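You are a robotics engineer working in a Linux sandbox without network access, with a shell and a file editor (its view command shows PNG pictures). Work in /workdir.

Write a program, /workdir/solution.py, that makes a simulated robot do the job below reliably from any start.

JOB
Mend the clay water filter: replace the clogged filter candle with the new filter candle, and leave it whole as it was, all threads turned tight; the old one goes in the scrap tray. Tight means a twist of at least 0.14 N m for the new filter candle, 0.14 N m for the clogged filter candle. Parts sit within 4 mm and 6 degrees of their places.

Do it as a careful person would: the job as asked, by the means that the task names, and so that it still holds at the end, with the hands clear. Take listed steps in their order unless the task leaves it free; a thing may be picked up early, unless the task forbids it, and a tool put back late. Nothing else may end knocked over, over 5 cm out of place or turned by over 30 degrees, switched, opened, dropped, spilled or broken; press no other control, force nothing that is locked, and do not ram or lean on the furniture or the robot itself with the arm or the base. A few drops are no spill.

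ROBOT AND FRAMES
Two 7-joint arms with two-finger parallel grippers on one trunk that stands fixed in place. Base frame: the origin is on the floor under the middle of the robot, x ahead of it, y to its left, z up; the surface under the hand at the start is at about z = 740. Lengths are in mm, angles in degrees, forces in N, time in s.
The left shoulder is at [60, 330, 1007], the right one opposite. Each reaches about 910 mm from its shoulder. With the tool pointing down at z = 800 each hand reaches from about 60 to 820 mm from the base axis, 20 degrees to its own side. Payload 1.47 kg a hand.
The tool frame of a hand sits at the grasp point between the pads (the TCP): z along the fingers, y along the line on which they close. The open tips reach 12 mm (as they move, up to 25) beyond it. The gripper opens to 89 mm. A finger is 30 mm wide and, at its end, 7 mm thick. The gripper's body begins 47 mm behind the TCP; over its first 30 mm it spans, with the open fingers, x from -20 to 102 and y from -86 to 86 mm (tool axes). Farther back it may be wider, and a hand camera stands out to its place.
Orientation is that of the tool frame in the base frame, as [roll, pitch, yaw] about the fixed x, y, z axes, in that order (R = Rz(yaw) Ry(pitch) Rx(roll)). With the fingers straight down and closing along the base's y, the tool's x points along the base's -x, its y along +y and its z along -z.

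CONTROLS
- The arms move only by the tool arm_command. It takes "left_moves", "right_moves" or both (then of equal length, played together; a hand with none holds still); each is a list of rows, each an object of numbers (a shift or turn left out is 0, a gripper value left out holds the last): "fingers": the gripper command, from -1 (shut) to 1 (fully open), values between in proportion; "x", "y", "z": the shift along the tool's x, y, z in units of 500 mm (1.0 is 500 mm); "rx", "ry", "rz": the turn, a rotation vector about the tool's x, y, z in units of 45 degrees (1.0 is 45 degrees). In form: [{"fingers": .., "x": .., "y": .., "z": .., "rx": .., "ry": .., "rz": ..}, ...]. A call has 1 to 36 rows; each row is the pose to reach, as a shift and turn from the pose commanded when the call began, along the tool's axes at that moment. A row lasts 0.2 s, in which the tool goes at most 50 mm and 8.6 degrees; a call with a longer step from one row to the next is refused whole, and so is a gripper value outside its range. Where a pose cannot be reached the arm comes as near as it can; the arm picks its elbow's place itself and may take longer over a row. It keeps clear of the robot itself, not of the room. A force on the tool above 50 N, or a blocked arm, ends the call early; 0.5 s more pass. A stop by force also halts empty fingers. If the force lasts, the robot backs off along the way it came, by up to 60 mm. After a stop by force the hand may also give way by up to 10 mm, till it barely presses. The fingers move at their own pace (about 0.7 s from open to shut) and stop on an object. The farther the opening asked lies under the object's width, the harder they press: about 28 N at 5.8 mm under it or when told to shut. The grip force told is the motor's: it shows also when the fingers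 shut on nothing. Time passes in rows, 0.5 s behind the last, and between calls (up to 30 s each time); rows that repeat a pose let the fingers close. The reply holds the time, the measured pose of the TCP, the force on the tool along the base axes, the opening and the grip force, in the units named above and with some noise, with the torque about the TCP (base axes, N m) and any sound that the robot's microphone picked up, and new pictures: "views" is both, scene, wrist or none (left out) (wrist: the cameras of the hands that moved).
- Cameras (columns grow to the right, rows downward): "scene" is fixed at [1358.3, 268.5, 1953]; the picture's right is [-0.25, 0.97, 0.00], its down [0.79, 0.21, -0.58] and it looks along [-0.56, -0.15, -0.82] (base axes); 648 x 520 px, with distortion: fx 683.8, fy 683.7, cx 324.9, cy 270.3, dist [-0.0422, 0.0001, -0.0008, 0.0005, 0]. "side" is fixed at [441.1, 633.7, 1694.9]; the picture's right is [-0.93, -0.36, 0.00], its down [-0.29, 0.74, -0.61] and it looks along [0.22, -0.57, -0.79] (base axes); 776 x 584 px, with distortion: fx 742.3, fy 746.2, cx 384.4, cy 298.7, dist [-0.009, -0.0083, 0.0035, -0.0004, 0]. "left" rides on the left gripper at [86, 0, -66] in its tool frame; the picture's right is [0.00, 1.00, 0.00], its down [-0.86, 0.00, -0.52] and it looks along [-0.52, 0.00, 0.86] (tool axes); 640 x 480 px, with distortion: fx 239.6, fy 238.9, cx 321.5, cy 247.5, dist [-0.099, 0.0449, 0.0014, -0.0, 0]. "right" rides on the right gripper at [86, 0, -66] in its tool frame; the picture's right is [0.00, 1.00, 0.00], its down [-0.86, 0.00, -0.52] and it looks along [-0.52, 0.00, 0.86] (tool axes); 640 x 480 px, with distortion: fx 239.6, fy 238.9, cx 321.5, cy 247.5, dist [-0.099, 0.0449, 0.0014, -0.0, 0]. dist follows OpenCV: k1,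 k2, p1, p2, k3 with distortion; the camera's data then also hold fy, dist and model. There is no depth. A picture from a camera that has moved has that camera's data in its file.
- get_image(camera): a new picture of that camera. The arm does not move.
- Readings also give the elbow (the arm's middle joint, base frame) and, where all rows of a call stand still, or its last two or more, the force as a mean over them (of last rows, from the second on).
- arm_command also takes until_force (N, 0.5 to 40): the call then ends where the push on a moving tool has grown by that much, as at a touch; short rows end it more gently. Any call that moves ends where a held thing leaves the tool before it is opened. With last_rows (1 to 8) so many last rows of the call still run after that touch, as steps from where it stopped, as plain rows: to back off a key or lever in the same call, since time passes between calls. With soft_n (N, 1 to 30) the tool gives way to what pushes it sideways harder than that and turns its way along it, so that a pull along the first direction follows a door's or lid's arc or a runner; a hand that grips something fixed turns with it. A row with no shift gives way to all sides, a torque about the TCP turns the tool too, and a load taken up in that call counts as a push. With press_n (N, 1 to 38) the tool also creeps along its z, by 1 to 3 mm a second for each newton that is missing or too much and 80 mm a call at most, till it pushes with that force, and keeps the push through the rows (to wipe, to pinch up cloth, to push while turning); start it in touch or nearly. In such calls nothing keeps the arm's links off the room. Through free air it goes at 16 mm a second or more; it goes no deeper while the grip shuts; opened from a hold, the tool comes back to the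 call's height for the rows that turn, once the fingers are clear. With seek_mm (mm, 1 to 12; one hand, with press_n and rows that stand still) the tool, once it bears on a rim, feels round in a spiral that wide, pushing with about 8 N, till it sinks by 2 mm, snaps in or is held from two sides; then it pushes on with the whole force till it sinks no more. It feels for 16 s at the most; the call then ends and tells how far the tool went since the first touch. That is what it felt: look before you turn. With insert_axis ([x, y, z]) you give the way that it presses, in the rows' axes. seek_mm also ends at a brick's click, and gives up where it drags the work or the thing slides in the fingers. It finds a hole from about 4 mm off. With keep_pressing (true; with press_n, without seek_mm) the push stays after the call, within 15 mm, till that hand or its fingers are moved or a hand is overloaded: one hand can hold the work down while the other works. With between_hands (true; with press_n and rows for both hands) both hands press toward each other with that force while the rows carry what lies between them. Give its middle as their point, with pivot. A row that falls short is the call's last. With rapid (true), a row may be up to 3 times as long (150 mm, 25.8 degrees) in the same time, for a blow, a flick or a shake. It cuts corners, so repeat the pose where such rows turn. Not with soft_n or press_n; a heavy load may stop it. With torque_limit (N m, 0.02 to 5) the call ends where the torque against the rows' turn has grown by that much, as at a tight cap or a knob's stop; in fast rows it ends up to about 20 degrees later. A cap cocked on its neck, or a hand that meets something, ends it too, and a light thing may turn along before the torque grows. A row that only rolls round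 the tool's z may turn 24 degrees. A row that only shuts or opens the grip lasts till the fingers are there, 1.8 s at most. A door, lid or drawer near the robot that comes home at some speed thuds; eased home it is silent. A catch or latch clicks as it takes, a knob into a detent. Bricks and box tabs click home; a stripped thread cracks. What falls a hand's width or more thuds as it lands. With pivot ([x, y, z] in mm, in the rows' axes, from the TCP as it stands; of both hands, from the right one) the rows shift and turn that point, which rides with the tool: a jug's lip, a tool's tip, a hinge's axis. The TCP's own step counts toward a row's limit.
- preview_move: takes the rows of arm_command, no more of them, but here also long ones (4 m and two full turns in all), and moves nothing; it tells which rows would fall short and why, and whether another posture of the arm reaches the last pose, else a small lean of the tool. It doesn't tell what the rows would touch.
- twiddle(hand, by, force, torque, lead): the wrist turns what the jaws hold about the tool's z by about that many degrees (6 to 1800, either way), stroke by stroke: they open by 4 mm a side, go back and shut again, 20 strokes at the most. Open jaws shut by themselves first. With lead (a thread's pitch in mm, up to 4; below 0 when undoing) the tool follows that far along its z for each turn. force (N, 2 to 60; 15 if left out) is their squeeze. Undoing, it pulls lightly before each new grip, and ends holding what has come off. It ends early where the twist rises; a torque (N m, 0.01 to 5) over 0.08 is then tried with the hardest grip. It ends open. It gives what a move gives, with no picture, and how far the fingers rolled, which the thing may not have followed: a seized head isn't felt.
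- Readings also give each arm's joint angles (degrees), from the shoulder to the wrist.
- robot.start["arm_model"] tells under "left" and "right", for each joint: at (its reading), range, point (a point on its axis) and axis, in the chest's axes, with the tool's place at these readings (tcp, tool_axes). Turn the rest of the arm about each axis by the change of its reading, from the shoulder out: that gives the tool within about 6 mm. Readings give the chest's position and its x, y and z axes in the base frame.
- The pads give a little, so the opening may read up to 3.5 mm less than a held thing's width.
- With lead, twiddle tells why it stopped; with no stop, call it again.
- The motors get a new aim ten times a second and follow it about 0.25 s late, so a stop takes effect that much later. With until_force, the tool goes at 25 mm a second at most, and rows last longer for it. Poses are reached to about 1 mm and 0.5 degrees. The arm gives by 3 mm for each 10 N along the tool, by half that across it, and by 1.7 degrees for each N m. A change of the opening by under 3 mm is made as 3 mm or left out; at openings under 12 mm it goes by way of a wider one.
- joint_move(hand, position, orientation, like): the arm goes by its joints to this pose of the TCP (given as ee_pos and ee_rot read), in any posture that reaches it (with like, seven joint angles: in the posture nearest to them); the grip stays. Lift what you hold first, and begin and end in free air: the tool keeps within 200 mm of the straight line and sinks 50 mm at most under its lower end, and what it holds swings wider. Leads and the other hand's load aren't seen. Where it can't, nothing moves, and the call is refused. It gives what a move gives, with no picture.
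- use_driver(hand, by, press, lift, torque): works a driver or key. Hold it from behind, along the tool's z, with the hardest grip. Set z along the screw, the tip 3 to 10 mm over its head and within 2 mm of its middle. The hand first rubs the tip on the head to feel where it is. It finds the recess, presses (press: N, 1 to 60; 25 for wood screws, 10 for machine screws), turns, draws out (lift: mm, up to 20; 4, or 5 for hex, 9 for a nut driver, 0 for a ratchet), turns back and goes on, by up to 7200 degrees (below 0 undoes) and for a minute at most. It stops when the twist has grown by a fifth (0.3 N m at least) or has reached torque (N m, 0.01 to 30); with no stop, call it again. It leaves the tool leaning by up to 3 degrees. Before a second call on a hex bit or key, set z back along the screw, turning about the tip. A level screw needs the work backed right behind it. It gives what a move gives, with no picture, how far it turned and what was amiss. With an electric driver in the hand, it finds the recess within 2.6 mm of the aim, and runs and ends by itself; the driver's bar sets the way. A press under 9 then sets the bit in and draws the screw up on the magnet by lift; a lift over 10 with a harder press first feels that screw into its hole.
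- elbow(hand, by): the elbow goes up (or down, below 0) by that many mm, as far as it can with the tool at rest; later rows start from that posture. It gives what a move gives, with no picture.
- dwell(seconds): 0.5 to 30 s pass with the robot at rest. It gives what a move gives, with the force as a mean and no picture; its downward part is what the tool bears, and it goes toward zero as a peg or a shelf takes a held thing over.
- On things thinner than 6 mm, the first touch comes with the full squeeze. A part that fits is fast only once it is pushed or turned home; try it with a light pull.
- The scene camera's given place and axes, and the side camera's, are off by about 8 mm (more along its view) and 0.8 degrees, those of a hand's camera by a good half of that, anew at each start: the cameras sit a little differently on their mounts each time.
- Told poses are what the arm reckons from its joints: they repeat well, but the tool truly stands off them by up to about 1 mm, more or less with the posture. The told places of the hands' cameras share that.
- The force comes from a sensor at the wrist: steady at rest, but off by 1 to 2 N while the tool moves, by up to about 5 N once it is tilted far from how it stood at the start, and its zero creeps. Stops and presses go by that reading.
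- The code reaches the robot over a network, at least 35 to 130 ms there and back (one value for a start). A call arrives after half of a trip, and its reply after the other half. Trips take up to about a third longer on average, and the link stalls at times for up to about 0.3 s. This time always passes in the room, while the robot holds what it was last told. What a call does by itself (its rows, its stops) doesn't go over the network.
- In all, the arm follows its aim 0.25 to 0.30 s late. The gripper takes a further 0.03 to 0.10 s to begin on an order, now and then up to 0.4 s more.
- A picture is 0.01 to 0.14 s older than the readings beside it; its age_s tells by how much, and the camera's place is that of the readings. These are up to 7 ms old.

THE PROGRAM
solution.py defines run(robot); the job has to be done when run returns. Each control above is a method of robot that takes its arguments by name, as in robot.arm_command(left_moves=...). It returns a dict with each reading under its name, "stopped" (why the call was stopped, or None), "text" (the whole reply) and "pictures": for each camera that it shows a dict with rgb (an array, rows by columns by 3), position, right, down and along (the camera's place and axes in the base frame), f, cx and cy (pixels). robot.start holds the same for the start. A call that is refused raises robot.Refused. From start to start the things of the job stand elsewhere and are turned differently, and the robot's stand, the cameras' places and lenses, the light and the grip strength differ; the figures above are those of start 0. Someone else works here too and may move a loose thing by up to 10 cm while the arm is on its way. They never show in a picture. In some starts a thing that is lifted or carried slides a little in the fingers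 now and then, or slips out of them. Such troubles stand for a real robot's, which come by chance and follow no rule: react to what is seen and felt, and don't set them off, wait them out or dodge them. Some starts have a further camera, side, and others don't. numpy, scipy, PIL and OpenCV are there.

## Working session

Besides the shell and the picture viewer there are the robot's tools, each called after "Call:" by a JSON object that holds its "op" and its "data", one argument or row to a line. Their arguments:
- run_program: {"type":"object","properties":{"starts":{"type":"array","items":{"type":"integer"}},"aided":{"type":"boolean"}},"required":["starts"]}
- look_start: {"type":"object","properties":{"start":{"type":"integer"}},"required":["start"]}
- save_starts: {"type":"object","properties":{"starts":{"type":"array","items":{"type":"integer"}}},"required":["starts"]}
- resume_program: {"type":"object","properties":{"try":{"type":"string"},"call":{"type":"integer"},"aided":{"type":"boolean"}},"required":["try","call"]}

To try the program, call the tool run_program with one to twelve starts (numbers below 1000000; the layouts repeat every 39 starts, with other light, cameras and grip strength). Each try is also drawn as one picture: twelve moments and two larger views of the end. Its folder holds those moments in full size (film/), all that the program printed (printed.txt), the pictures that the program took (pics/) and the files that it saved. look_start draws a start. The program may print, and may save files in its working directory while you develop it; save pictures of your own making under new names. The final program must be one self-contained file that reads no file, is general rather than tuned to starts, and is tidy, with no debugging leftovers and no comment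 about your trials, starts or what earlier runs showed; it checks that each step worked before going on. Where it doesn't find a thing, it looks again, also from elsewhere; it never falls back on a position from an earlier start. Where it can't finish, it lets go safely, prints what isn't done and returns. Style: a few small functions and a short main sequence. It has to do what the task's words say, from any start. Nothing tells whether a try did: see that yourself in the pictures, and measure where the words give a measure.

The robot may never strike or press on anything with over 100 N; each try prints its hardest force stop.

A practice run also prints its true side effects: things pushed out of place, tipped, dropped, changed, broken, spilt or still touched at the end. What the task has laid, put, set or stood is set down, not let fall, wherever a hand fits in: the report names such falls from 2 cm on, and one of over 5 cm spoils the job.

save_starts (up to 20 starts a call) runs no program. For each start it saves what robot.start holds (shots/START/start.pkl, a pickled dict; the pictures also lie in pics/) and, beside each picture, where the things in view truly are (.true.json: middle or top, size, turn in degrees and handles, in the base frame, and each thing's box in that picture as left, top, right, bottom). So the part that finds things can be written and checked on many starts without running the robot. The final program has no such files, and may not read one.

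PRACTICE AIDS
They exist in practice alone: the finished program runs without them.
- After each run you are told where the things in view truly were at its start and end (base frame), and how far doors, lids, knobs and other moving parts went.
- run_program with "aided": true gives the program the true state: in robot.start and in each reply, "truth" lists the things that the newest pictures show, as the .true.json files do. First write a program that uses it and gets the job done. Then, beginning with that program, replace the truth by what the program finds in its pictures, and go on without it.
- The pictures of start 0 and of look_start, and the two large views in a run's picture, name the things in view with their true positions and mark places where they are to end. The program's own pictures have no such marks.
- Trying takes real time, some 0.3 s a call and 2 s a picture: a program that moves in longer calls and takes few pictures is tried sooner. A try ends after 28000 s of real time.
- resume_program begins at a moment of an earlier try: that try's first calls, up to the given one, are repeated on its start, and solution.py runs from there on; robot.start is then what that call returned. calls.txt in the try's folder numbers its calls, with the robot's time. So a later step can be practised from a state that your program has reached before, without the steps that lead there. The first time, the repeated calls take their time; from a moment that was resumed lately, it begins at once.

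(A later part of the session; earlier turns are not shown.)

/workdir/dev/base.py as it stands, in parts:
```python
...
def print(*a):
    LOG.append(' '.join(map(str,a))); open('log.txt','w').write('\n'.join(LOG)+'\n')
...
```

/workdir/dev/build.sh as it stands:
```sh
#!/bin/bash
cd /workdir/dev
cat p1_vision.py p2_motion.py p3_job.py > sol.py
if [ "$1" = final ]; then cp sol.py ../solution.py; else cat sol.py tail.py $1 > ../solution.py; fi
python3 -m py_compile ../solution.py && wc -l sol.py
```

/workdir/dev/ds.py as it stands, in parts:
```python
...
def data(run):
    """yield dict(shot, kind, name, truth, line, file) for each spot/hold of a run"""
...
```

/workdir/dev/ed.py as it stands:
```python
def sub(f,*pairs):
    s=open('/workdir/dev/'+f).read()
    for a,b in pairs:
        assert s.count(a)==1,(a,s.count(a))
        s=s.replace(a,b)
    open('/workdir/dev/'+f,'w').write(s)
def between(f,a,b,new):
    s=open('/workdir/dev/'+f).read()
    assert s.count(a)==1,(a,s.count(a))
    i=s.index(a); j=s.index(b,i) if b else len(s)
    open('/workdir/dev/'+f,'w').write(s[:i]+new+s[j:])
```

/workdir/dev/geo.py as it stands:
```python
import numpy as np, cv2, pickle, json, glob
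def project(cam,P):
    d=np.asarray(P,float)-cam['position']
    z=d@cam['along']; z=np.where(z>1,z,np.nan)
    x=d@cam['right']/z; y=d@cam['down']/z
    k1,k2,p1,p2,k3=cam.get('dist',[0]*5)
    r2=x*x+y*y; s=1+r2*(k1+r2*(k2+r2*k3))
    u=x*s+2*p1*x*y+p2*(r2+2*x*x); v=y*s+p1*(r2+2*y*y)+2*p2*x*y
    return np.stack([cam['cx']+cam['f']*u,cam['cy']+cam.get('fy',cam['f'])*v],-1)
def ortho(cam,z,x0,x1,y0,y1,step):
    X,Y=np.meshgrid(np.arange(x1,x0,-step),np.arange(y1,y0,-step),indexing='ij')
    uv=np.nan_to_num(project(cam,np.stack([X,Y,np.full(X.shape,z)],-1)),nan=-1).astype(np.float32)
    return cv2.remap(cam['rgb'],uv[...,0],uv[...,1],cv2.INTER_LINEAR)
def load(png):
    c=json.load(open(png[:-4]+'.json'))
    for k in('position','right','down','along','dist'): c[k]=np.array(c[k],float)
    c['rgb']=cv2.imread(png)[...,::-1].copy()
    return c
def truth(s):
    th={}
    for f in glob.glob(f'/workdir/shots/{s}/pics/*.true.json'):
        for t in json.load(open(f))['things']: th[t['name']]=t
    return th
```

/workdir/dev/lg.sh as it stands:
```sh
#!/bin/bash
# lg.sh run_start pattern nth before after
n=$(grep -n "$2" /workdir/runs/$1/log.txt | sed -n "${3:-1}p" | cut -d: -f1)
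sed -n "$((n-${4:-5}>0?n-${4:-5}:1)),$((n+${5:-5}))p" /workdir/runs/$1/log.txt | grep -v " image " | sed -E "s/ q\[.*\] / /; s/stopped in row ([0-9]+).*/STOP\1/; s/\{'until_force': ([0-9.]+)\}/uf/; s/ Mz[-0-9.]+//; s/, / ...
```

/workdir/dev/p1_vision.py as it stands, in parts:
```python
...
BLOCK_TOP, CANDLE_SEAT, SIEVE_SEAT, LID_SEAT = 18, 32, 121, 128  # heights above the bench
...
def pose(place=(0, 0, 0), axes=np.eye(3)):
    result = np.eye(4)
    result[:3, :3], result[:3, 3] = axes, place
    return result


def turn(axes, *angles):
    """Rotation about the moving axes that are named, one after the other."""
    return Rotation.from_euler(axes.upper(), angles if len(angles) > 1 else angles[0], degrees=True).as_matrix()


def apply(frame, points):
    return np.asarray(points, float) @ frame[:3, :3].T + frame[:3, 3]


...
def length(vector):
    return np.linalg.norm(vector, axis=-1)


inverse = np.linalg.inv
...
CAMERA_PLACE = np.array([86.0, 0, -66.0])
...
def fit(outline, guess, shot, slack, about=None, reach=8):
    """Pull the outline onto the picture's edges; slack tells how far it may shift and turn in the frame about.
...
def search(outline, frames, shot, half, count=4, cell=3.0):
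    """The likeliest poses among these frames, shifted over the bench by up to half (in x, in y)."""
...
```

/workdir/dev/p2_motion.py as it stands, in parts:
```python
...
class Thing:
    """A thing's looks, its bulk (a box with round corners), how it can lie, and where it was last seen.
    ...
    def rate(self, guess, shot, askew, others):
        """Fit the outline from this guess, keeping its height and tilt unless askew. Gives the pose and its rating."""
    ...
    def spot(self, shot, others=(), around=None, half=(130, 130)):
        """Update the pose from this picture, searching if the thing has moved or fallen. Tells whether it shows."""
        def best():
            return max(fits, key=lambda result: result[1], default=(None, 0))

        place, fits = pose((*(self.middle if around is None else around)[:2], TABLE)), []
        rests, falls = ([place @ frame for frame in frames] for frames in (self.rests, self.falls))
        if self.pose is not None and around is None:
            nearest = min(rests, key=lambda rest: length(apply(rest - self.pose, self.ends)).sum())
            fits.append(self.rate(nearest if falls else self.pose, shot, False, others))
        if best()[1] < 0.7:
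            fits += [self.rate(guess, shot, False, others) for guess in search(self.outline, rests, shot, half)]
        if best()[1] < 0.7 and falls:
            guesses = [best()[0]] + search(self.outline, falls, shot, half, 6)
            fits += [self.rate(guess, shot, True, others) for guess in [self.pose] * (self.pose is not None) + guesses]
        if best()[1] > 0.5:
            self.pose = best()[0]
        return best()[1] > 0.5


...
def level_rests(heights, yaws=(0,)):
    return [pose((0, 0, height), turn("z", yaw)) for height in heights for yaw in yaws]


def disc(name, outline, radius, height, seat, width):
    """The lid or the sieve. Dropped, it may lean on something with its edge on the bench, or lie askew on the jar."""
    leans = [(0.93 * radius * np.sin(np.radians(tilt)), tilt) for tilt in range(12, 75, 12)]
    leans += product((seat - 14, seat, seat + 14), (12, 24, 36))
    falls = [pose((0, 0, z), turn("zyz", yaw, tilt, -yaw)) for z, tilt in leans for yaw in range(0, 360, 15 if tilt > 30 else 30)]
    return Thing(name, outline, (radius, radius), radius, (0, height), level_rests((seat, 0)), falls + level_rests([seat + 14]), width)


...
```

```bash
cd /workdir/dev; python3 - <<'E'
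from ed import *
sub('p2_motion.py',("""            fits.append(self.rate(nearest if falls else self.pose, shot, False, others))
""","""            fits.append(self.rate(nearest if falls else self.pose, shot, False, others))
            if self.tilt > 8:  # a slanted circle fits in two ways; the one that also fits from elsewhere is right
                fits.append(self.rate(self.pose, shot, True, others))
"""))
E
./build.sh; cat > t27.py <<'E'
from ds import *
for run in ['../runs/014_start27']:
    th=disc("lid", lid_outline, 104, 70, LID_SEAT, 35.5)
    jar=Thing("jar", jar_outline, (104, 104), 104, (0, 136), level_rests([0]), hollow=(19, CANDLE_SEAT)); jar.pose=pose((630,-50,740))
    for d in [d for d in data(run) if d['name']=='lid' and d['kind']=='spot'][1:9]:
        if th.pose is None: th.pose=pose((660,100,900))
        print(th.spot(d['shot'](),[jar]),th.middle,th.pose[:3,2],d['truth'])
E
python3 t27.py
```

```text
1075 sol.py
True [675.53 133.74 825.7 ] [0.12 0.66 0.74] [675. 135. 830.]
True [674.87 134.28 828.07] [0.13 0.65 0.74] [675. 135. 830.]
True [675.81 132.77 828.11] [0.14 0.67 0.73] [675. 135. 830.]
True [674.4  133.5  828.15] [0.14 0.67 0.73] [675. 135. 830.]
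True [675.37 133.23 828.33] [0.13 0.67 0.73] [675. 135. 830.]
True [674.56 133.05 828.26] [0.14 0.67 0.73] [675. 135. 830.]
True [674.87 134.44 827.99] [0.13 0.66 0.74] [675. 135. 830.]
True [675.68 132.42 828.58] [0.14 0.66 0.74] [675. 135. 830.]
```

Call:
{"op": "run_program", "data": {
  "starts": [40,41,42,43,44,45,46,47,48,49,50,51]
}}

```text
start 40: the program ran to its end; ended at 366 s after 197 calls; force stops 0; side effects: none; picture: runs/015_start40/film.png
truly, at the start (base frame, mm): clay lid middle [580.0, 0.0, 903.0], turned -90.0 degrees; new filter candle middle [510.0, -263.0, 766.0], turned 27.0 degrees; scrap top [465.0, 220.0, 744.0], turned -90.0 degrees; scrap tray middle [465.0, 220.0, 754.0], turned -90.0 degrees; upper filter jar middle [580.0, 0.0, 808.0], turned -90.0 degrees; candle block middle [470.0, -190.0, 749.0], turned -90.0 degrees
truly, at the end (base frame, mm): clay lid middle [581.0, -1.0, 903.0], turned -90.0 degrees; new filter candle middle [580.0, 0.0, 809.0], turned 111.0 degrees; clogged filter candle middle [468.0, 225.0, 770.0], turned -27.0 degrees; scrap top [465.0, 220.0, 744.0], turned -90.0 degrees; scrap tray middle [465.0, 220.0, 754.0], turned -90.0 degrees; candle block middle [470.0, -190.0, 749.0], turned -90.0 degrees
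The filter is mended.

start 41: the program ran to its end; ended at 381 s after 196 calls; force stops 0; side effects: none; picture: runs/015_start41/film.png
truly, at the start (base frame, mm): clay lid middle [630.0, -50.0, 903.0], turned -90.0 degrees; new filter candle middle [571.0, -335.0, 766.0], turned 55.0 degrees; scrap top [515.0, 170.0, 744.0], turned -90.0 degrees; candle block middle [520.0, -240.0, 749.0], turned -90.0 degrees; scrap tray middle [515.0, 170.0, 754.0], turned -90.0 degrees; upper filter jar middle [630.0, -50.0, 808.0], turned -90.0 degrees
truly, at the end (base frame, mm): clay lid middle [631.0, -50.0, 903.0], turned -90.0 degrees; new filter candle middle [630.0, -50.0, 809.0], turned 103.0 degrees; clogged filter candle middle [518.0, 177.0, 770.0], turned -29.0 degrees; scrap top [515.0, 170.0, 744.0], turned -90.0 degrees; candle block middle [520.0, -240.0, 749.0], turned -90.0 degrees; scrap tray middle [515.0, 170.0, 754.0], turned -90.0 degrees
The filter is mended.

start 42: the program ran to its end; ended at 394 s after 213 calls; force stops 0; side effects: none; picture: runs/015_start42/film.png
truly, at the start (base frame, mm): clay lid middle [630.0, -50.0, 903.0], turned -90.0 degrees; new filter candle middle [447.0, -116.0, 766.0], turned 40.0 degrees; scrap top [515.0, 170.0, 744.0], turned -90.0 degrees; candle block middle [520.0, -240.0, 749.0], turned -90.0 degrees; scrap tray middle [515.0, 170.0, 754.0], turned -90.0 degrees; upper filter jar middle [630.0, -50.0, 808.0], turned -90.0 degrees
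truly, at the end (base frame, mm): clay lid middle [630.0, -51.0, 903.0], turned -90.0 degrees; new filter candle middle [630.0, -50.0, 809.0], turned 95.0 degrees; clogged filter candle middle [526.0, 166.0, 770.0], turned -38.0 degrees; scrap top [515.0, 170.0, 744.0], turned -90.0 degrees; candle block middle [520.0, -240.0, 749.0], turned -90.0 degrees; scrap tray middle [515.0, 170.0, 754.0], turned -90.0 degrees
The filter is mended.

start 43: the program ran to its end; ended at 391 s after 201 calls; force stops 0; side effects: none; picture: runs/015_start43/film.png
truly, at the start (base frame, mm): clay lid middle [630.0, 0.0, 903.0], turned -90.0 degrees; new filter candle middle [507.0, -319.0, 766.0], turned -111.0 degrees; scrap top [515.0, 220.0, 744.0], turned -90.0 degrees; scrap tray middle [515.0, 220.0, 754.0], turned -90.0 degrees; upper filter jar middle [630.0, 0.0, 808.0], turned -90.0 degrees
truly, at the end (base frame, mm): clay lid middle [631.0, 0.0, 903.0], turned -90.0 degrees; new filter candle middle [630.0, 0.0, 809.0], turned 6.0 degrees; clogged filter candle middle [518.0, 228.0, 770.0], turned -28.0 degrees; scrap top [515.0, 220.0, 744.0], turned -90.0 degrees; scrap tray middle [515.0, 220.0, 754.0], turned -90.0 degrees; candle block middle [530.0, -212.0, 749.0], turned -116.0 degrees
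The filter is mended.

start 44: the program ran to its end; ended at 360 s after 196 calls; force stops 0; side effects: none; picture: runs/015_start44/film.png
truly, at the start (base frame, mm): clay lid middle [580.0, 0.0, 903.0], turned -90.0 degrees; new filter candle middle [440.0, -305.0, 766.0], turned -107.0 degrees; scrap top [465.0, 220.0, 744.0], turned -90.0 degrees; candle block middle [470.0, -190.0, 749.0], turned -90.0 degrees; scrap tray middle [465.0, 220.0, 754.0], turned -90.0 degrees; upper filter jar middle [580.0, 0.0, 808.0], turned -90.0 degrees
truly, at the end (base frame, mm): clay lid middle [580.0, 0.0, 903.0], turned -90.0 degrees; new filter candle middle [580.0, 0.0, 809.0], turned 133.0 degrees; clogged filter candle middle [462.0, 212.0, 770.0], turned -179.0 degrees; scrap top [465.0, 220.0, 744.0], turned -90.0 degrees; scrap tray middle [465.0, 220.0, 754.0], turned -90.0 degrees; candle block middle [470.0, -190.0, 749.0], turned -90.0 degrees
The filter is mended.

start 45: the program ran to its end; ended at 356 s after 194 calls; force stops 0; side effects: none; picture: runs/015_start45/film.png
truly, at the start (base frame, mm): clay lid middle [630.0, 0.0, 903.0], turned -90.0 degrees; new filter candle middle [639.0, -251.0, 766.0], turned 115.0 degrees; scrap top [515.0, 220.0, 744.0], turned -90.0 degrees; scrap tray middle [515.0, 220.0, 754.0], turned -90.0 degrees; candle block middle [520.0, -190.0, 749.0], turned -90.0 degrees; upper filter jar middle [630.0, 0.0, 808.0], turned -90.0 degrees
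truly, at the end (base frame, mm): clay lid middle [633.0, 0.0, 903.0], turned -90.0 degrees; new filter candle middle [631.0, 0.0, 809.0], turned 102.0 degrees; clogged filter candle middle [519.0, 225.0, 770.0], turned -28.0 degrees; scrap top [515.0, 220.0, 744.0], turned -90.0 degrees; scrap tray middle [515.0, 220.0, 754.0], turned -90.0 degrees; candle block middle [520.0, -190.0, 749.0], turned -90.0 degrees
The filter is mended.

start 46: the program ran to its end; ended at 355 s after 199 calls; force stops 0; side effects: none; picture: runs/015_start46/film.png
truly, at the start (base frame, mm): clay lid middle [580.0, 50.0, 903.0], turned -90.0 degrees; new filter candle middle [461.0, -258.0, 766.0], turned 79.0 degrees; scrap top [465.0, 270.0, 744.0], turned -90.0 degrees; scrap tray middle [465.0, 270.0, 754.0], turned -90.0 degrees; upper filter jar middle [580.0, 50.0, 808.0], turned -90.0 degrees; candle block middle [470.0, -140.0, 749.0], turned -90.0 degrees
truly, at the end (base frame, mm): clay lid middle [581.0, 50.0, 903.0], turned -90.0 degrees; new filter candle middle [580.0, 50.0, 809.0], turned -104.0 degrees; clogged filter candle middle [453.0, 265.0, 770.0], turned 178.0 degrees; scrap top [465.0, 270.0, 744.0], turned -90.0 degrees; scrap tray middle [465.0, 270.0, 754.0], turned -90.0 degrees; candle block middle [470.0, -140.0, 749.0], turned -90.0 degrees; upper filter jar middle [580.0, 50.0, 808.0], turned -90.0 degrees
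The filter is mended.

start 47: the program ran to its end; ended at 365 s after 194 calls; force stops 0; side effects: none; picture: runs/015_start47/film.png
truly, at the start (base frame, mm): clay lid middle [580.0, -50.0, 903.0], turned -90.0 degrees; new filter candle middle [588.0, -227.0, 766.0], turned -30.0 degrees; scrap top [465.0, 170.0, 744.0], turned -90.0 degrees; candle block middle [470.0, -240.0, 749.0], turned -90.0 degrees; upper filter jar middle [580.0, -50.0, 808.0], turned -90.0 degrees; scrap tray middle [465.0, 170.0, 754.0], turned -90.0 degrees
truly, at the end (base frame, mm): clay lid middle [581.0, -51.0, 903.0], turned -90.0 degrees; new filter candle middle [580.0, -50.0, 809.0], turned 106.0 degrees; clogged filter candle middle [467.0, 173.0, 770.0], turned -27.0 degrees; scrap top [465.0, 170.0, 744.0], turned -90.0 degrees; candle block middle [470.0, -240.0, 749.0], turned -90.0 degrees; scrap tray middle [465.0, 170.0, 754.0], turned -90.0 degrees; upper filter jar middle [580.0, -50.0, 808.0], turned -90.0 degrees
The filter is mended.

start 48: the program ran to its end; ended at 422 s after 239 calls; force stops 0; side effects: none; picture: runs/015_start48/film.png
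truly, at the start (base frame, mm): clay lid middle [580.0, 50.0, 903.0], turned -90.0 degrees; new filter candle middle [501.0, -271.0, 766.0], turned -53.0 degrees; scrap top [465.0, 270.0, 744.0], turned -90.0 degrees; scrap tray middle [465.0, 270.0, 754.0], turned -90.0 degrees; upper filter jar middle [580.0, 50.0, 808.0], turned -90.0 degrees; candle block middle [574.0, -188.0, 749.0], turned -52.0 degrees
truly, at the end (base frame, mm): clay lid middle [582.0, 48.0, 903.0], turned -90.0 degrees; new filter candle middle [581.0, 49.0, 809.0], turned -6.0 degrees; clogged filter candle middle [462.0, 261.0, 770.0], turned 180.0 degrees; scrap top [465.0, 270.0, 744.0], turned -90.0 degrees; scrap tray middle [465.0, 270.0, 754.0], turned -90.0 degrees; candle block middle [574.0, -188.0, 749.0], turned -52.0 degrees
Setback: the clogged candle is not in the tray.
The filter is mended.

start 49: the program ran to its end; ended at 368 s after 202 calls; force stops 0; side effects: none; picture: runs/015_start49/film.png
truly, at the start (base frame, mm): clay lid middle [580.0, 0.0, 903.0], turned -90.0 degrees; new filter candle middle [499.0, -241.0, 766.0], turned -93.0 degrees; scrap top [465.0, 220.0, 744.0], turned -90.0 degrees; scrap tray middle [465.0, 220.0, 754.0], turned -90.0 degrees; upper filter jar middle [580.0, 0.0, 808.0], turned -90.0 degrees; candle block middle [605.0, -222.0, 749.0], turned -84.0 degrees
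truly, at the end (base frame, mm): clay lid middle [580.0, 0.0, 903.0], turned -91.0 degrees; new filter candle middle [580.0, 0.0, 809.0], turned 71.0 degrees; clogged filter candle middle [480.0, 215.0, 770.0], turned 179.0 degrees; scrap top [465.0, 220.0, 744.0], turned -90.0 degrees; scrap tray middle [465.0, 220.0, 754.0], turned -90.0 degrees; candle block middle [605.0, -223.0, 749.0], turned -84.0 degrees
The filter is mended.

start 50: the program ran to its end; ended at 342 s after 193 calls; force stops 0; side effects: none; picture: runs/015_start50/film.png
truly, at the start (base frame, mm): clay lid middle [580.0, 50.0, 903.0], turned -90.0 degrees; new filter candle middle [529.0, -241.0, 766.0], turned -49.0 degrees; scrap top [465.0, 270.0, 744.0], turned -90.0 degrees; scrap tray middle [465.0, 270.0, 754.0], turned -90.0 degrees; candle block middle [437.0, -129.0, 749.0], turned -116.0 degrees; upper filter jar middle [580.0, 50.0, 808.0], turned -90.0 degrees
truly, at the end (base frame, mm): clay lid middle [581.0, 51.0, 903.0], turned -90.0 degrees; new filter candle middle [580.0, 51.0, 809.0], turned -58.0 degrees; clogged filter candle middle [463.0, 273.0, 770.0], turned 179.0 degrees; scrap top [465.0, 270.0, 744.0], turned -90.0 degrees; scrap tray middle [465.0, 270.0, 754.0], turned -90.0 degrees; candle block middle [437.0, -129.0, 749.0], turned -116.0 degrees; upper filter jar middle [580.0, 51.0, 808.0], turned -90.0 degrees
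The filter is mended.

start 51: the program ran to its end; ended at 390 s after 216 calls; force stops 0; side effects: none; picture: runs/015_start51/film.png
truly, at the start (base frame, mm): clay lid middle [580.0, 0.0, 903.0], turned -90.0 degrees; new filter candle middle [553.0, -271.0, 766.0], turned 6.0 degrees; scrap top [465.0, 220.0, 744.0], turned -90.0 degrees; candle block middle [470.0, -190.0, 749.0], turned -90.0 degrees; upper filter jar middle [580.0, 0.0, 808.0], turned -90.0 degrees; scrap tray middle [465.0, 220.0, 754.0], turned -90.0 degrees
truly, at the end (base frame, mm): clay lid middle [580.0, -1.0, 903.0], turned -94.0 degrees; new filter candle middle [579.0, 0.0, 809.0], turned 114.0 degrees; clogged filter candle middle [472.0, 215.0, 770.0], turned -178.0 degrees; scrap top [465.0, 220.0, 744.0], turned -90.0 degrees; scrap tray middle [465.0, 220.0, 754.0], turned -90.0 degrees; candle block middle [470.0, -190.0, 749.0], turned -90.0 degrees
Setback: the sieve does not sit in its place.
The filter is mended.
```

```bash
cd /workdir/dev; ./lg.sh 015_start48 SETBACK 1 22 4; echo; ./lg.sh 015_start51 SETBACK 1 26 22
```

```text
#75 [136] l n7 uf p[581.8 48.3 887.9] r[-180.0 0.2 121.8] F[0.3 0.1 -1.5] g49.6 q7 139  
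   hold clogged candle [0.75] change [-2.6 -0.5 -0.8 -0.0 -0.8 -0.0] [581.6 48.0 848.4] tilt 0.6 
#77 [142] l n22  p[467.3 272.3 957.5] r[-179.9 0.0 -8.1] F[0.2 0.4 -1.9] g49.6 q7 8  
#78 [143] l n3  p[467.0 271.6 883.8] r[-179.9 0.0 -8.0] F[0.2 0.0 -0.8] g49.6 q7 4  
   spot tray True [0.77] [463.0 269.5 753.6] ax[0.0,0.0,1.0] yaw 90.6 
> lay_candle
#80 preview every row is in reach
#81 [148] l n19  p[463.1 307.4 843.4] r[179.7 -75.4 -89.7] F[-1.2 0.9 -3.1] g49.6 q7 -99  
   hold clogged candle [0.87] change [1.3 0.1 -0.4 -0.0 -0.2 0.0] [463.3 269.3 834.7] tilt 74.9 
> touch_down
#83 [149] l n2  p[463.0 307.5 843.7] r[179.7 -75.4 -89.7] F[-1.0 0.8 -3.2] g49.6 q7 -99  
#84 [154] l n22 uf p[463.1 307.5 790.6] r[179.7 -75.4 -89.8] F[-1.4 0.8 -3.0] g49.6 q7 -103  
#85 [155] l n6 uf p[462.5 308.9 786.9] r[-179.0 -75.6 -91.0] F[-1.5 1.1 -2.9] g49.6 q7 -104 STOP4
< touch_down -1.0309610776511136
#86 [156] l n1  p[462.7 308.6 787.2] r[-179.0 -75.7 -91.0] F[-1.3 0.9 -1.4] g66.0 q7 -104  
#87 [157] l n3  p[462.6 361.7 800.6] r[-178.9 -75.6 -91.0] F[-1.2 0.7 -1.6] g66.0 q7 -105  
#88 [162] l n20  p[463.0 270.7 908.0] r[179.6 -0.1 -8.7] F[-0.1 0.4 -0.1] g88.8 q7 4  
   spot clogged candle True [0.46,0.66,0.45,0.46,0.37,0.4,0.66,0.65,0.8,0.59,0.36,0.91,0.47,0.36] [466.8 270.6 780.7] ax[-0.034,0.993,-0.114] yaw -88.3 
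! SETBACK scrap_old the clogged candle is not in the tray
> let_go
> scrap_old
> pick_candle clogged candle
#90 [168] l n18  p[465.2 295.2 842.9] r[-179.7 26.4 92.1] F[-0.2 0.6 -0.7] g88.8 q7 57  

#158 [298] r n18  p[349.4 -328.7 1057.2] r[-179.9 0.0 -0.1] F[-0.1 0.9 -0.1] g88.8 q7 11  
#159 [301] l n16  p[579.3 -0.1 936.5] r[-180.0 0.3 -32.3] F[0.0 -0.1 -0.6] g88.8 q7 -6  
   spot jar True [0.59,0.49,0.13,0.17,0.13] [577.1 -0.0 806.9] ax[-0.002,0.003,1.0] yaw 0.0 
#161 [304] l n12  p[651.4 241.2 825.7] r[-179.8 -0.5 -32.6] F[0.0 -0.1 -0.1] g88.8 q7 -34  
   spot sieve True [0.8] [651.0 241.4 756.6] ax[-0.004,0.002,1.0] yaw 0.0 
> take sieve
#163 [306] l n4  p[651.3 241.0 804.7] r[179.8 -0.3 -32.6] F[-0.1 0.0 -0.3] g88.8 q7 -35  
#164 [308] l n7 uf p[651.5 241.6 770.7] r[-179.6 0.0 -32.6] F[0.0 -0.1 0.0] g88.8 q7 -35  
#165 [310] l n1  p[651.3 241.4 770.7] r[-179.6 0.0 -32.6] F[0.2 -0.2 -0.2] g23.7 q7 -35  
#166 [312] l n7 uf p[650.9 241.9 795.7] r[-179.6 0.0 -32.6] F[0.1 -0.2 -1.3] g23.7 q7 -35  
   hold sieve [0.87] change [0.2 0.0 1.1 0.0 0.3 -0.0] [650.9 242.0 780.5] tilt 0.5 
#168 [316] l n13  p[577.3 0.4 938.5] r[179.7 0.2 -32.6] F[0.0 0.0 -1.0] g23.7 q7 -6  
   hold sieve [0.97] change [0.1 0.3 0.6 -0.1 -0.5 -0.0] [576.9 0.2 922.7] tilt 0.5 
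> touch_down
#170 [317] l n2  p[577.4 0.6 938.5] r[-179.8 -0.1 -32.6] F[0.1 0.0 -1.0] g23.7 q7 -6  
#171 [322] l n22 uf p[577.8 -0.0 891.8] r[-179.8 -0.1 -32.6] F[0.0 0.3 0.7] g23.7 q7 -7 STOP22
< touch_down -1.3973774237085763
#172 [323] l n1  p[577.5 0.2 891.4] r[-179.8 -0.1 -32.6] F[-0.1 0.2 -0.2] g88.8 q7 -7  
#173 [324] l n3  p[576.9 1.0 946.9] r[-179.8 -0.1 -32.6] F[0.0 0.1 -0.3] g88.8 q7 -6  
#174 [326] l n4  p[577.8 -1.0 943.8] r[-179.8 -0.1 -32.6] F[-0.1 -0.1 -0.1] g88.8 q7 -6  
   spot sieve True [0.5,0.5,0.28,0.32,0.17,0.99,0.99,0.66,0.44,0.35,0.36,0.3,0.51] [577.4 0.1 875.5] ax[-0.004,-0.004,1.0] yaw -0.1 
! SETBACK put_back the sieve does not sit in its place
> let_go
> put_back sieve
#176 [328] l n4  p[576.8 0.2 936.9] r[179.7 0.2 -32.6] F[0.1 -0.1 0.0] g88.8 q7 -6  
   spot jar True [0.93] [577.3 0.7 806.2] ax[-0.001,0.004,1.0] yaw 0.0 
#178 [330] l n4  p[577.7 -0.4 944.4] r[-179.8 0.0 -32.6] F[0.0 0.0 -0.1] g88.8 q7 -6  
   spot sieve True [0.5,0.44,0.38,0.25,0.17,0.99,0.99,0.67,0.48,0.47,0.38,0.51,0.45] [577.2 -0.0 875.7] ax[-0.004,-0.005,1.0] yaw -0.1 
> take sieve
#180 [333] l n4  p[576.8 -0.0 923.4] r[-179.4 -0.3 -32.1] F[0.0 -0.1 -0.1] g88.8 q7 -5  
#181 [335] l n7 uf p[577.0 -0.0 889.4] r[-179.8 0.1 -32.6] F[0.2 -0.1 0.0] g88.8 q7 -6  
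#182 [336] l n1  p[577.0 -0.0 889.6] r[-179.8 0.0 -32.7] F[-0.1 0.3 0.5] g23.7 q7 -6  
#183 [338] l n7 uf p[577.4 0.4 914.6] r[-179.8 0.0 -32.6] F[-0.1 0.1 -1.2] g23.7 q7 -6  
   hold sieve [0.93] change [0.2 0.3 -0.2 0.2 -0.2 0.0] [577.6 0.0 900.9] tilt 0.4 
#185 [340] l n4  p[577.0 0.8 935.6] r[-179.8 0.0 -32.6] F[0.0 -0.1 -0.9] g23.7 q7 -6  
   hold sieve [0.91] change [-0.0 0.1 -0.1 0.1 0.1 0.0] [577.1 0.4 921.9] tilt 0.5 
> touch_down
#187 [341] l n2  p[576.9 0.9 935.3] r[179.5 -0.2 -32.6] F[-0.1 0.0 -1.2] g23.7 q7 -6  
#188 [346] l n23 uf p[577.5 1.5 889.3] r[179.6 -0.3 -32.6] F[0.3 -0.1 0.3] g23.7 q7 -7 STOP21
< touch_down -1.0323210289786857
```

View /workdir/runs/015_start48/film.png

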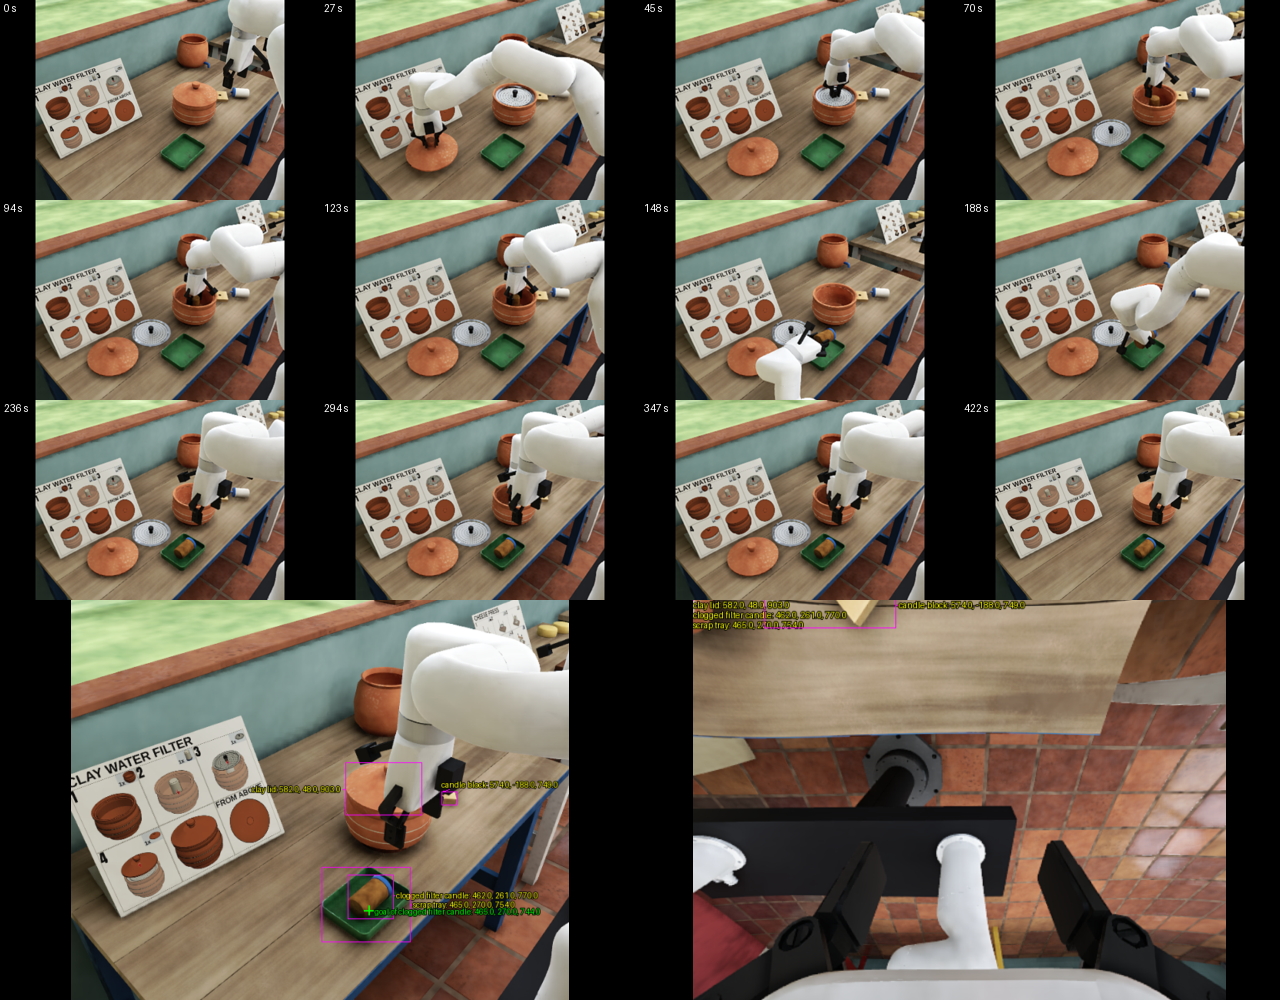

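```bash
cd /workdir; grep -n "MOUNT\|spot\|hold \|touch_down -\|touch_down [0-9]" runs/015_start51/log.txt | cut -c1-200 | head -70; for s in 40 41 42 43 44 45 46 47 48 49 50 51; do echo $s $(grep "tighten [0-9]" runs/015_start$s/log.txt | cut -c1-16) $(grep -B1 "tighten [0-9]" runs/015_start$s/log.txt | grep -o "Mz[-0-9.]*"); done
```

```text
1:MOUNT l -0.00202 -0.85705 -0.51526 84.09804 0.99999 -0.00406 0.003 7.6379 -0.00465 -0.51524 0.85705 -67.96874 0.0 0.0 0.0 1.0 -1.0 0.0 -0.00175 350.7 -0.0 1.0 0.00175 173.9 0.00175 0.00175 -1.0 1131
2:MOUNT r 0.00211 -0.85663 -0.51603 87.9873 0.99999 0.00371 -0.00206 1.28364 0.00376 -0.51602 0.85663 -73.29789 0.0 0.0 0.0 1.0 -1.0 0.0 -0.0 412.4 0.0 1.0 -0.0 -210.3 0.0 -0.0 -1.0 1079.8 0.0 0.0 0.0
6:   spot filter True [0.84, 0.84, 0.84, 0.08] [577.8 -2.0 838.9] ax[0.001, -0.001, 1.0] yaw 0.0 
7:   spot tray True [1.0, 1.0, 0.53, 0.35] [467.0 219.3 754.0] ax[0.001, -0.0, 1.0] yaw 89.8 
8:   spot block True [0.69, 0.28, 0.56, 0.44] [466.3 -189.7 749.1] ax[-0.0, -0.0, 1.0] yaw 0.3 
9:   spot new candle True [0.92, 0.46, 0.26, 0.33] [554.0 -271.4 766.2] ax[0.992, 0.125, -0.024] yaw -172.8 
16:   spot lid True [0.54, 0.52, 0.17, 0.19, 0.1, 0.98, 0.98, 0.98, 0.98, 0.85, 0.98, 0.25, 0.56] [577.8 1.7 899.9] ax[0.006, -0.004, 1.0] yaw 0.0 
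23:   hold lid [0.97] change [0.3 -0.1 -1.0 0.1 0.4 0.0] [578.3 2.5 926.2] tilt 0.3 
27:   hold lid [1.0] change [-0.1 0.0 6.5 -0.5 0.2 0.0] [659.7 449.5 797.0] tilt 0.5 
31:< touch_down -1.8705762118374878
36:   spot lid True [0.48, 0.48, 0.52, 0.1, 0.07, 1.0, 1.0, 0.41, 0.31, 0.4, 0.3, 0.25, 0.38] [660.1 450.1 772.2] ax[0.001, -0.002, 1.0] yaw -0.2 
40:   spot sieve True [0.54, 0.54, 0.33, 0.2, 0.22, 1.0, 1.0, 0.67, 0.33, 0.52, 0.5, 0.47, 0.37] [579.1 0.4 875.8] ax[-0.004, -0.003, 1.0] yaw -0.0 
47:   hold sieve [0.96] change [-0.1 0.3 0.2 0.3 -0.5 0.0] [578.8 0.4 901.1] tilt 0.4 
51:   hold sieve [0.88] change [-0.1 0.1 -0.5 0.4 0.3 0.0] [650.0 240.4 848.5] tilt 0.6 
56:< touch_down -2.157353889346041
61:   spot sieve True [0.8] [651.2 241.2 756.7] ax[-0.004, 0.001, 1.0] yaw 0.0 
67:   spot clogged candle True [0.79] [580.3 -0.2 809.0] ax[-0.001, -0.0, 1.0] yaw -0.0 
120:   hold clogged candle [0.88] change [1.4 0.1 1.4 -0.0 -1.2 0.0] [579.5 0.8 848.1] tilt 0.4 
124:   spot tray True [0.73] [462.4 220.7 753.8] ax[0.001, 0.0, 1.0] yaw 90.1 
129:   hold clogged candle [0.81] change [1.7 -0.0 -0.3 0.0 -0.6 0.0] [462.2 220.2 835.6] tilt 74.2 
134:< touch_down 0.38005352921186386
139:   spot clogged candle True [0.46, 0.67, 0.46, 0.58, 0.29, 0.26, 0.67, 0.6, 0.96, 0.6, 0.47, 0.31, 0.3, 0.16] [473.7 214.3 775.3] ax[-0.064, 0.996, -0.066] yaw -86.8 
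144:   spot new candle True [0.87, 1.0] [553.6 -271.3 766.3] ax[0.993, 0.114, -0.023] yaw -173.5 
146:   spot block True [0.95] [470.5 -190.9 749.2] ax[0.002, -0.0, 1.0] yaw -0.1 
150:   spot new candle True [1.0, 0.95] [552.6 -271.6 766.0] ax[0.993, 0.112, -0.025] yaw -173.6 
158:   hold new candle [0.78] change [-0.3 -0.0 0.2 -0.0 -0.5 -0.0] [551.9 -272.0 790.5] tilt 92.0 
162:   spot block True [1.0] [469.5 -190.1 749.2] ax[0.001, -0.0, 1.0] yaw 0.0 
164:   hold new candle [0.71, 0.71, 0.75, 0.72, 0.53, 0.52, 0.71, 0.44, 0.47] change [-0.1 0.0 -0.0 -0.0 0.1 -0.0] [397.9 -216.0 867.2] tilt 70.2 
168:   hold new candle [0.72, 0.42, 0.43, 0.44, 0.42, 0.45, 0.46, 0.77, 0.34] change [1.4 -0.0 -2.0 -0.0 1.8 -0.0] [470.1 -190.1 836.5] tilt 1.9 
172:< touch_down 1.8214787833180708
177:   spot new candle True [0.96] [469.6 -190.9 794.8] ax[0.002, 0.001, 1.0] yaw -0.0 
179:   spot block True [0.62, 0.5, 0.62, 0.25, 0.26] [470.9 -190.1 749.1] ax[0.0, 0.0, 1.0] yaw 0.5 
183:   spot new candle True [0.77] [469.9 -191.0 794.8] ax[0.001, -0.0, 1.0] yaw 0.0 
191:   hold new candle [0.76] change [-0.2 0.0 -0.8 -0.0 0.0 -0.0] [469.4 -191.1 820.1] tilt 0.1 
194:   spot jar True [1.0] [579.4 -0.2 807.5] ax[0.0, -0.001, 1.0] yaw 0.0 
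196:   hold new candle [0.91] change [0.1 0.0 -0.2 -0.1 0.3 0.0] [580.1 -0.3 953.2] tilt 0.4 
201:   hold new candle [0.93] change [-0.1 -0.1 0.2 0.1 -0.0 -0.0] [579.8 -0.5 836.8] tilt 0.3 
205:< touch_down 1.2422160015204327
239:   spot jar True [0.59, 0.49, 0.13, 0.17, 0.13] [577.1 -0.0 806.9] ax[-0.002, 0.003, 1.0] yaw 0.0 
242:   spot sieve True [0.8] [651.0 241.4 756.6] ax[-0.004, 0.002, 1.0] yaw 0.0 
249:   hold sieve [0.87] change [0.2 0.0 1.1 0.0 0.3 -0.0] [650.9 242.0 780.5] tilt 0.5 
252:   hold sieve [0.97] change [0.1 0.3 0.6 -0.1 -0.5 -0.0] [576.9 0.2 922.7] tilt 0.5 
256:< touch_down -1.3973774237085763
261:   spot sieve True [0.5, 0.5, 0.28, 0.32, 0.17, 0.99, 0.99, 0.66, 0.44, 0.35, 0.36, 0.3, 0.51] [577.4 0.1 875.5] ax[-0.004, -0.004, 1.0] yaw -0.1 
267:   spot jar True [0.93] [577.3 0.7 806.2] ax[-0.001, 0.004, 1.0] yaw 0.0 
270:   spot sieve True [0.5, 0.44, 0.38, 0.25, 0.17, 0.99, 0.99, 0.67, 0.48, 0.47, 0.38, 0.51, 0.45] [577.2 -0.0 875.7] ax[-0.004, -0.005, 1.0] yaw -0.1 
277:   hold sieve [0.93] change [0.2 0.3 -0.2 0.2 -0.2 0.0] [577.6 0.0 900.9] tilt 0.4 
280:   hold sieve [0.91] change [-0.0 0.1 -0.1 0.1 0.1 0.0] [577.1 0.4 921.9] tilt 0.5 
284:< touch_down -1.0323210289786857
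289:   spot sieve True [0.48, 0.48, 0.28, 0.3, 0.16, 1.0, 1.0, 0.69, 0.43, 0.4, 0.31, 0.32, 0.47] [577.5 1.2 875.7] ax[-0.004, -0.005, 1.0] yaw -0.1 
293:   spot jar True [0.95] [577.8 1.1 805.8] ax[0.001, 0.001, 1.0] yaw 0.0 
296:   spot lid True [0.65, 0.65, 0.58, 0.07, 0.07, 1.0, 1.0, 0.43, 0.4, 0.4, 0.3, 0.25, 0.32] [660.0 450.2 772.4] ax[0.003, -0.001, 1.0] yaw -0.2 
303:   hold lid [1.0] change [0.4 -0.1 -0.6 -0.0 0.0 0.0] [660.6 450.1 797.7] tilt 0.2 
306:   hold lid [0.97] change [0.0 -0.2 6.3 -0.5 -0.3 -0.0] [579.2 0.7 943.1] tilt 0.5 
311:   hold lid [0.97] change [0.2 -0.5 4.5 -3.0 -0.8 0.0] [577.5 0.4 905.7] tilt 2.4 
312:< touch_down 4.979193660200281
317:   spot lid True [0.6, 0.6, 0.09, 0.13, 0.18, 0.94, 0.94, 0.96, 0.96, 0.94, 0.52, 0.49, 0.38] [616.8 -25.6 882.8] ax[0.537, -0.352, 0.767] yaw 5.1 
320:   spot lid True [0.06, 0.6, 0.68, 0.6, 0.68, 0.68, 0.6, 0.88, 0.69, 0.56, 0.57, 0.37, 0.38, 0.5] [577.2 0.3 900.6] ax[0.006, -0.004, 1.0] yaw 0.0 
323:   spot lid True [0.54, 0.54, 0.17, 0.18, 0.14, 0.96, 0.96, 0.96, 0.96, 0.96, 0.58, 0.58, 0.36] [577.3 0.0 900.1] ax[0.004, -0.006, 1.0] yaw 0.0 
40 < tighten 771.59 Mz0.21
41 < tighten 771.49 Mz0.22
42 < tighten 770.30 Mz0.21
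43 < tighten 769.30 Mz0.2
44 < tighten 772.90 Mz0.24
45 < tighten 770.3 Mz0.21
46 < tighten 771.6 Mz0.22
47 < tighten 771.30 Mz0.22
48 < tighten 768.10 Mz0.21
49 < tighten 771.8 Mz0.21
50 < tighten 771.40 Mz0.22
51 < tighten 769.49 Mz0.22
```

```bash
cd /workdir/dev; cat > t28.py <<'E'
from ds import *
from multiprocessing import Pool
def one(run):
    try:
        d=[d for d in data(run) if d['name']=='lid' and d['kind']=='spot'][0]
    except Exception as e: return None
    sh=d['shot'](); m=re.search(r'\] \[(.*?)\] ax',d['line']); c=np.array(m[1].split(),float)
    g=pose((c[0],c[1],740+128)); f,s=fit(lid_outline,g,sh,(10,10,8,5,5,.01))
    mid=apply(f,(0,0,35)); true=np.array([round((c[0]-30)/50)*50+30,round(c[1]/50)*50,903])
    e=(mid-true)@sh.camera[:3,:3]; M=inverse(d['tool'])@sh.camera
    return run[8:],e,s,(M[:3,3]-CAMERA_PLACE)@M[:3,:3],np.degrees(np.arccos(f[2,2]))
runs=sorted(glob.glob('../runs/01[2345]_start*'))
with Pool(8) as p: R=[r for r in p.map(one,runs) if r]
E=np.array([r[1] for r in R]); print(len(R),E.mean(0),E.std(0),'mount std',np.array([r[3] for r in R]).std(0),np.array([r[3] for r in R]).mean(0))
for r in sorted(R,key=lambda r:-length(r[1]))[:10]: print(r[0],r[1],round(r[2],2),r[3],round(r[4],1))
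print(np.corrcoef(E.T,np.array([r[3] for r in R]).T)[:3,3:])
E
python3 t28.py; nproc
```

```text
44 [-0.39  0.71  2.11] [0.53 0.32 0.75] mount std [2.95 2.71 5.79] [0.42 0.06 0.66]
013_start15 [0.1  1.43 4.31] 0.96 [-3.69  2.64  5.49] 0.4
015_start51 [-0.27  0.74  4.07] 0.98 [ 7.65  2.61 -0.68] 0.4
015_start44 [-1.17  0.7   3.33] 0.96 [-1.93  2.12  7.42] 0.5
015_start43 [-0.08  0.6   3.39] 0.96 [-5.57  0.63 -7.4 ] 0.2
014_start38 [-1.12  1.12  2.48] 0.96 [-0.84  1.95 -3.85] 0.4
012_start7 [-1.17  0.92  2.53] 0.98 [ 1.26 -3.46  1.14] 0.3
013_start20 [ 0.62 -0.12  2.79] 1.0 [ 4.24  1.73 -0.08] 0.5
015_start40 [0.27 0.71 2.73] 0.96 [-0.46 -0.71 -7.65] 0.3
013_start24 [-1.23  1.18  2.23] 0.98 [-2.52 -0.55 -4.31] 0.3
014_start35 [-1.92 -0.24  1.95] 0.98 [  0.95   1.38 -10.92] 0.2
[[ 0.22  0.19  0.04]
 [-0.18 -0.18  0.28]
 [-0.22  0.34 -0.16]]
2
```

```bash
cd /workdir/dev; cat > t29.py <<'E'
from ds import *
from multiprocessing import Pool
def one(run):
    out={}
    D=list(data(run))
    for name,ol,zs,k in (('lid',lid_outline,(128,35),0),('lid',lid_outline,(0,35),1),('sieve',sieve_outline,(121,17.5),0),('sieve',sieve_outline,(0,17.5),1),('jar',jar_outline,(0,68),0),('jar',jar_outline,(0,68),1),('block',block_outline,(0,9),2)):
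        try: d=[d for d in D if d['name']==name and d['kind']=='spot'][k]
        except IndexError: continue
        sh=d['shot'](); m=re.search(r'\] \[(.*?)\] ax.* yaw (\S+)',d['line']); c=np.array(m[1].split(),float)
        if abs(c[2]-740-zs[0]-zs[1])>5: continue
        g=pose((c[0],c[1],740+zs[0]),turn('z',float(m[2]))); f,s=fit(ol,g,sh,(10,10,8,.3,.3,.01))
        if s>0.75: out[name+str(k)]=(f[2,3]-g[2,3],d['tool'][2,3]-g[2,3])
    return run[8:],out
runs=sorted(glob.glob('../runs/01[25]_start*'))
with Pool(2) as p: R=p.map(one,runs)
for k in ('lid0','lid1','sieve0','sieve1','jar0','jar1','block2'):
    v=np.array([r[1][k] for r in R if k in r[1]]); print(k,len(v),v.mean(0),v.std(0))
print([r[1] for r in R if r[0]=='015_start51'])
E
python3 t29.py
```

```text
lid0 20 [ -1.53 122.83] [0.6  1.13]
lid1 19 [ -1.54 124.39] [0.54 6.37]
sieve0 19 [-1.49 85.73] [0.54 1.28]
sieve1 18 [-1.61 84.96] [0.53 1.53]
jar0 12 [ -1.18 247.64] [0.35 0.45]
jar1 12 [ -1.33 197.13] [0.68 0.43]
block2 11 [  0.26 139.13] [0.59 0.44]
[{'lid0': (np.float64(-2.9082269675859607), np.float64(123.5)), 'lid1': (np.float64(-2.7215650312950856), np.float64(121.5)), 'sieve0': (np.float64(-2.7436734743267834), np.float64(84.5)), 'sieve1': (np.float64(-2.9157226330806907), np.float64(83.5)), 'jar0': (np.float64(-1.2500271636671414), np.float64(247.70000000000005)), 'jar1': (np.float64(-2.985516377606473), np.float64(196.5)), 'block2': (np.float64(0.19223599045255924), np.float64(139.79999999999995))}]
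```

```bash
cd /workdir/dev; cat > t30.py <<'E'
from ds import *
from multiprocessing import Pool
def one(run):
    out={}
    D=list(data(run))
    for name,ol,zs,k in (('lid',lid_outline,(128,35),0),('sieve',sieve_outline,(121,17.5),0),('clogged candle',old_candle_outline,(32,37),0),('jar',jar_outline,(0,68),0),('jar',jar_outline,(0,68),1),('block',block_outline,(0,9),2),('new candle',candle_outline,(18,37),4)):
        try: d=[d for d in D if d['name']==name and d['kind']=='spot'][k]
        except IndexError: continue
        if d['truth'] is None: continue
        sh=d['shot'](); m=re.search(r'\] \[(.*?)\] ax.* yaw (\S+)',d['line']); c=np.array(m[1].split(),float)
        if abs(c[2]-740-zs[0]-zs[1])>5: continue
        g=pose((c[0],c[1],740+zs[0]),turn('z',float(m[2]))); 
        for tag,sl in (('free',8),('rest',.5)):
            f,s=fit(ol,g,sh,(10,10,sl,.3,.3,.01))
            if s>0.6: out[name+str(k)+tag+d['file'][-9:-4].strip('_')]=(apply(f,(0,0,zs[1]))-(*d['truth'][:2],740+sum(zs)))@d['tool'][:3,:3]
    return out
runs=sorted(glob.glob('../runs/01[23]_start*'))
with Pool(2) as p: R=p.map(one,runs)
for k in sorted({k for r in R for k in r}):
    v=np.array([r[k] for r in R if k in r]); print(k,len(v),v.mean(0),v.std(0))
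E
python3 t30.py
```

```text
block2freeright 4 [ 0.4  -0.64 -0.46] [0.44 0.6  0.5 ]
block2restright 4 [ 0.37 -0.64 -0.15] [0.44 0.6  0.15]
clogged candle0freeleft 5 [-1.49  0.19  1.17] [0.63 0.2  0.81]
clogged candle0freeright 6 [-1.48  0.01  0.68] [0.43 0.54 0.27]
clogged candle0restleft 5 [-1.1   0.24  0.11] [0.78 0.2  0.07]
clogged candle0restright 6 [-1.22 -0.07  0.1 ] [0.46 0.56 0.04]
jar0freeright 5 [-0.19 -0.58  1.16] [0.26 0.48 0.37]
jar0restright 5 [-0.3  -0.57  0.5 ] [0.27 0.45 0.09]
jar1freeleft 5 [-0.74 -0.22  0.92] [0.37 0.27 0.74]
jar1restleft 4 [-0.8 -0.2  0.5] [0.38 0.31 0.4 ]
lid0freeleft 20 [-1.74 -0.41  1.37] [0.62 0.51 0.6 ]
lid0restleft 18 [-1.81 -0.44  0.72] [0.46 0.51 0.27]
new candle4freeright 1 [-0.21  0.48  0.86] [0. 0. 0.]
new candle4restright 1 [0.5 0.3 0.1] [0. 0. 0.]
sieve0freeleft 18 [ 0.07 -0.34  1.44] [0.5  0.43 0.64]
sieve0restleft 17 [ 0.2  -0.38  0.9 ] [0.34 0.45 0.3 ]
```

```bash
cd /workdir/dev; cat > t31.py <<'E'
import glob,re,collections,sys,numpy as np
V=collections.defaultdict(list)
for run in sorted(glob.glob('../runs/'+sys.argv[1]+'_start*')):
    step=sub=None
    for l in open(run+'/log.txt'):
        if l.startswith('> ') and l.split()[1] in('take_off','put_back','lay_candle','stand_in_block','screw_in'): step=l[2:].strip()
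        m=re.match(r'< touch_down (\S+)',l)
        if m: V[step].append(round(float(m[1]),1))
for k,v in V.items(): v=np.sort(v); print(k,len(v),'med',np.median(v),v[:3],v[-8:])
E
python3 t31.py '01[2345]'
```

```text
take_off lid 45 med -0.6 [-2.5 -1.9 -1.7] [ 0.6  0.6  4.  19.8 20.2 20.4 20.5 20.8]
take_off sieve 48 med -0.7 [-3.2 -2.2 -2.1] [14.  14.2 20.  20.8 20.9 21.  23.7 23.9]
lay_candle 43 med 0.1 [-1.7 -1.7 -1.6] [ 5.5  5.6  5.7  5.7  5.7  5.8  6.2 67. ]
stand_in_block 27 med 2.2 [-0.6 -0.4 -0.4] [2.7 2.7 2.9 3.3 3.5 3.7 3.8 4.5]
screw_in 27 med 1.4 [0.8 0.8 0.9] [1.7 1.7 1.8 1.9 2.  2.  2.1 2.5]
put_back sieve 28 med -0.3 [-1.7 -1.4 -1. ] [-0.2 -0.2 -0.2 -0.1 -0.  -0.   0.1  0.3]
put_back lid 27 med 0.5 [-0.1 -0.1  0. ] [0.7 0.7 0.7 0.8 1.  1.  1.1 5. ]
```

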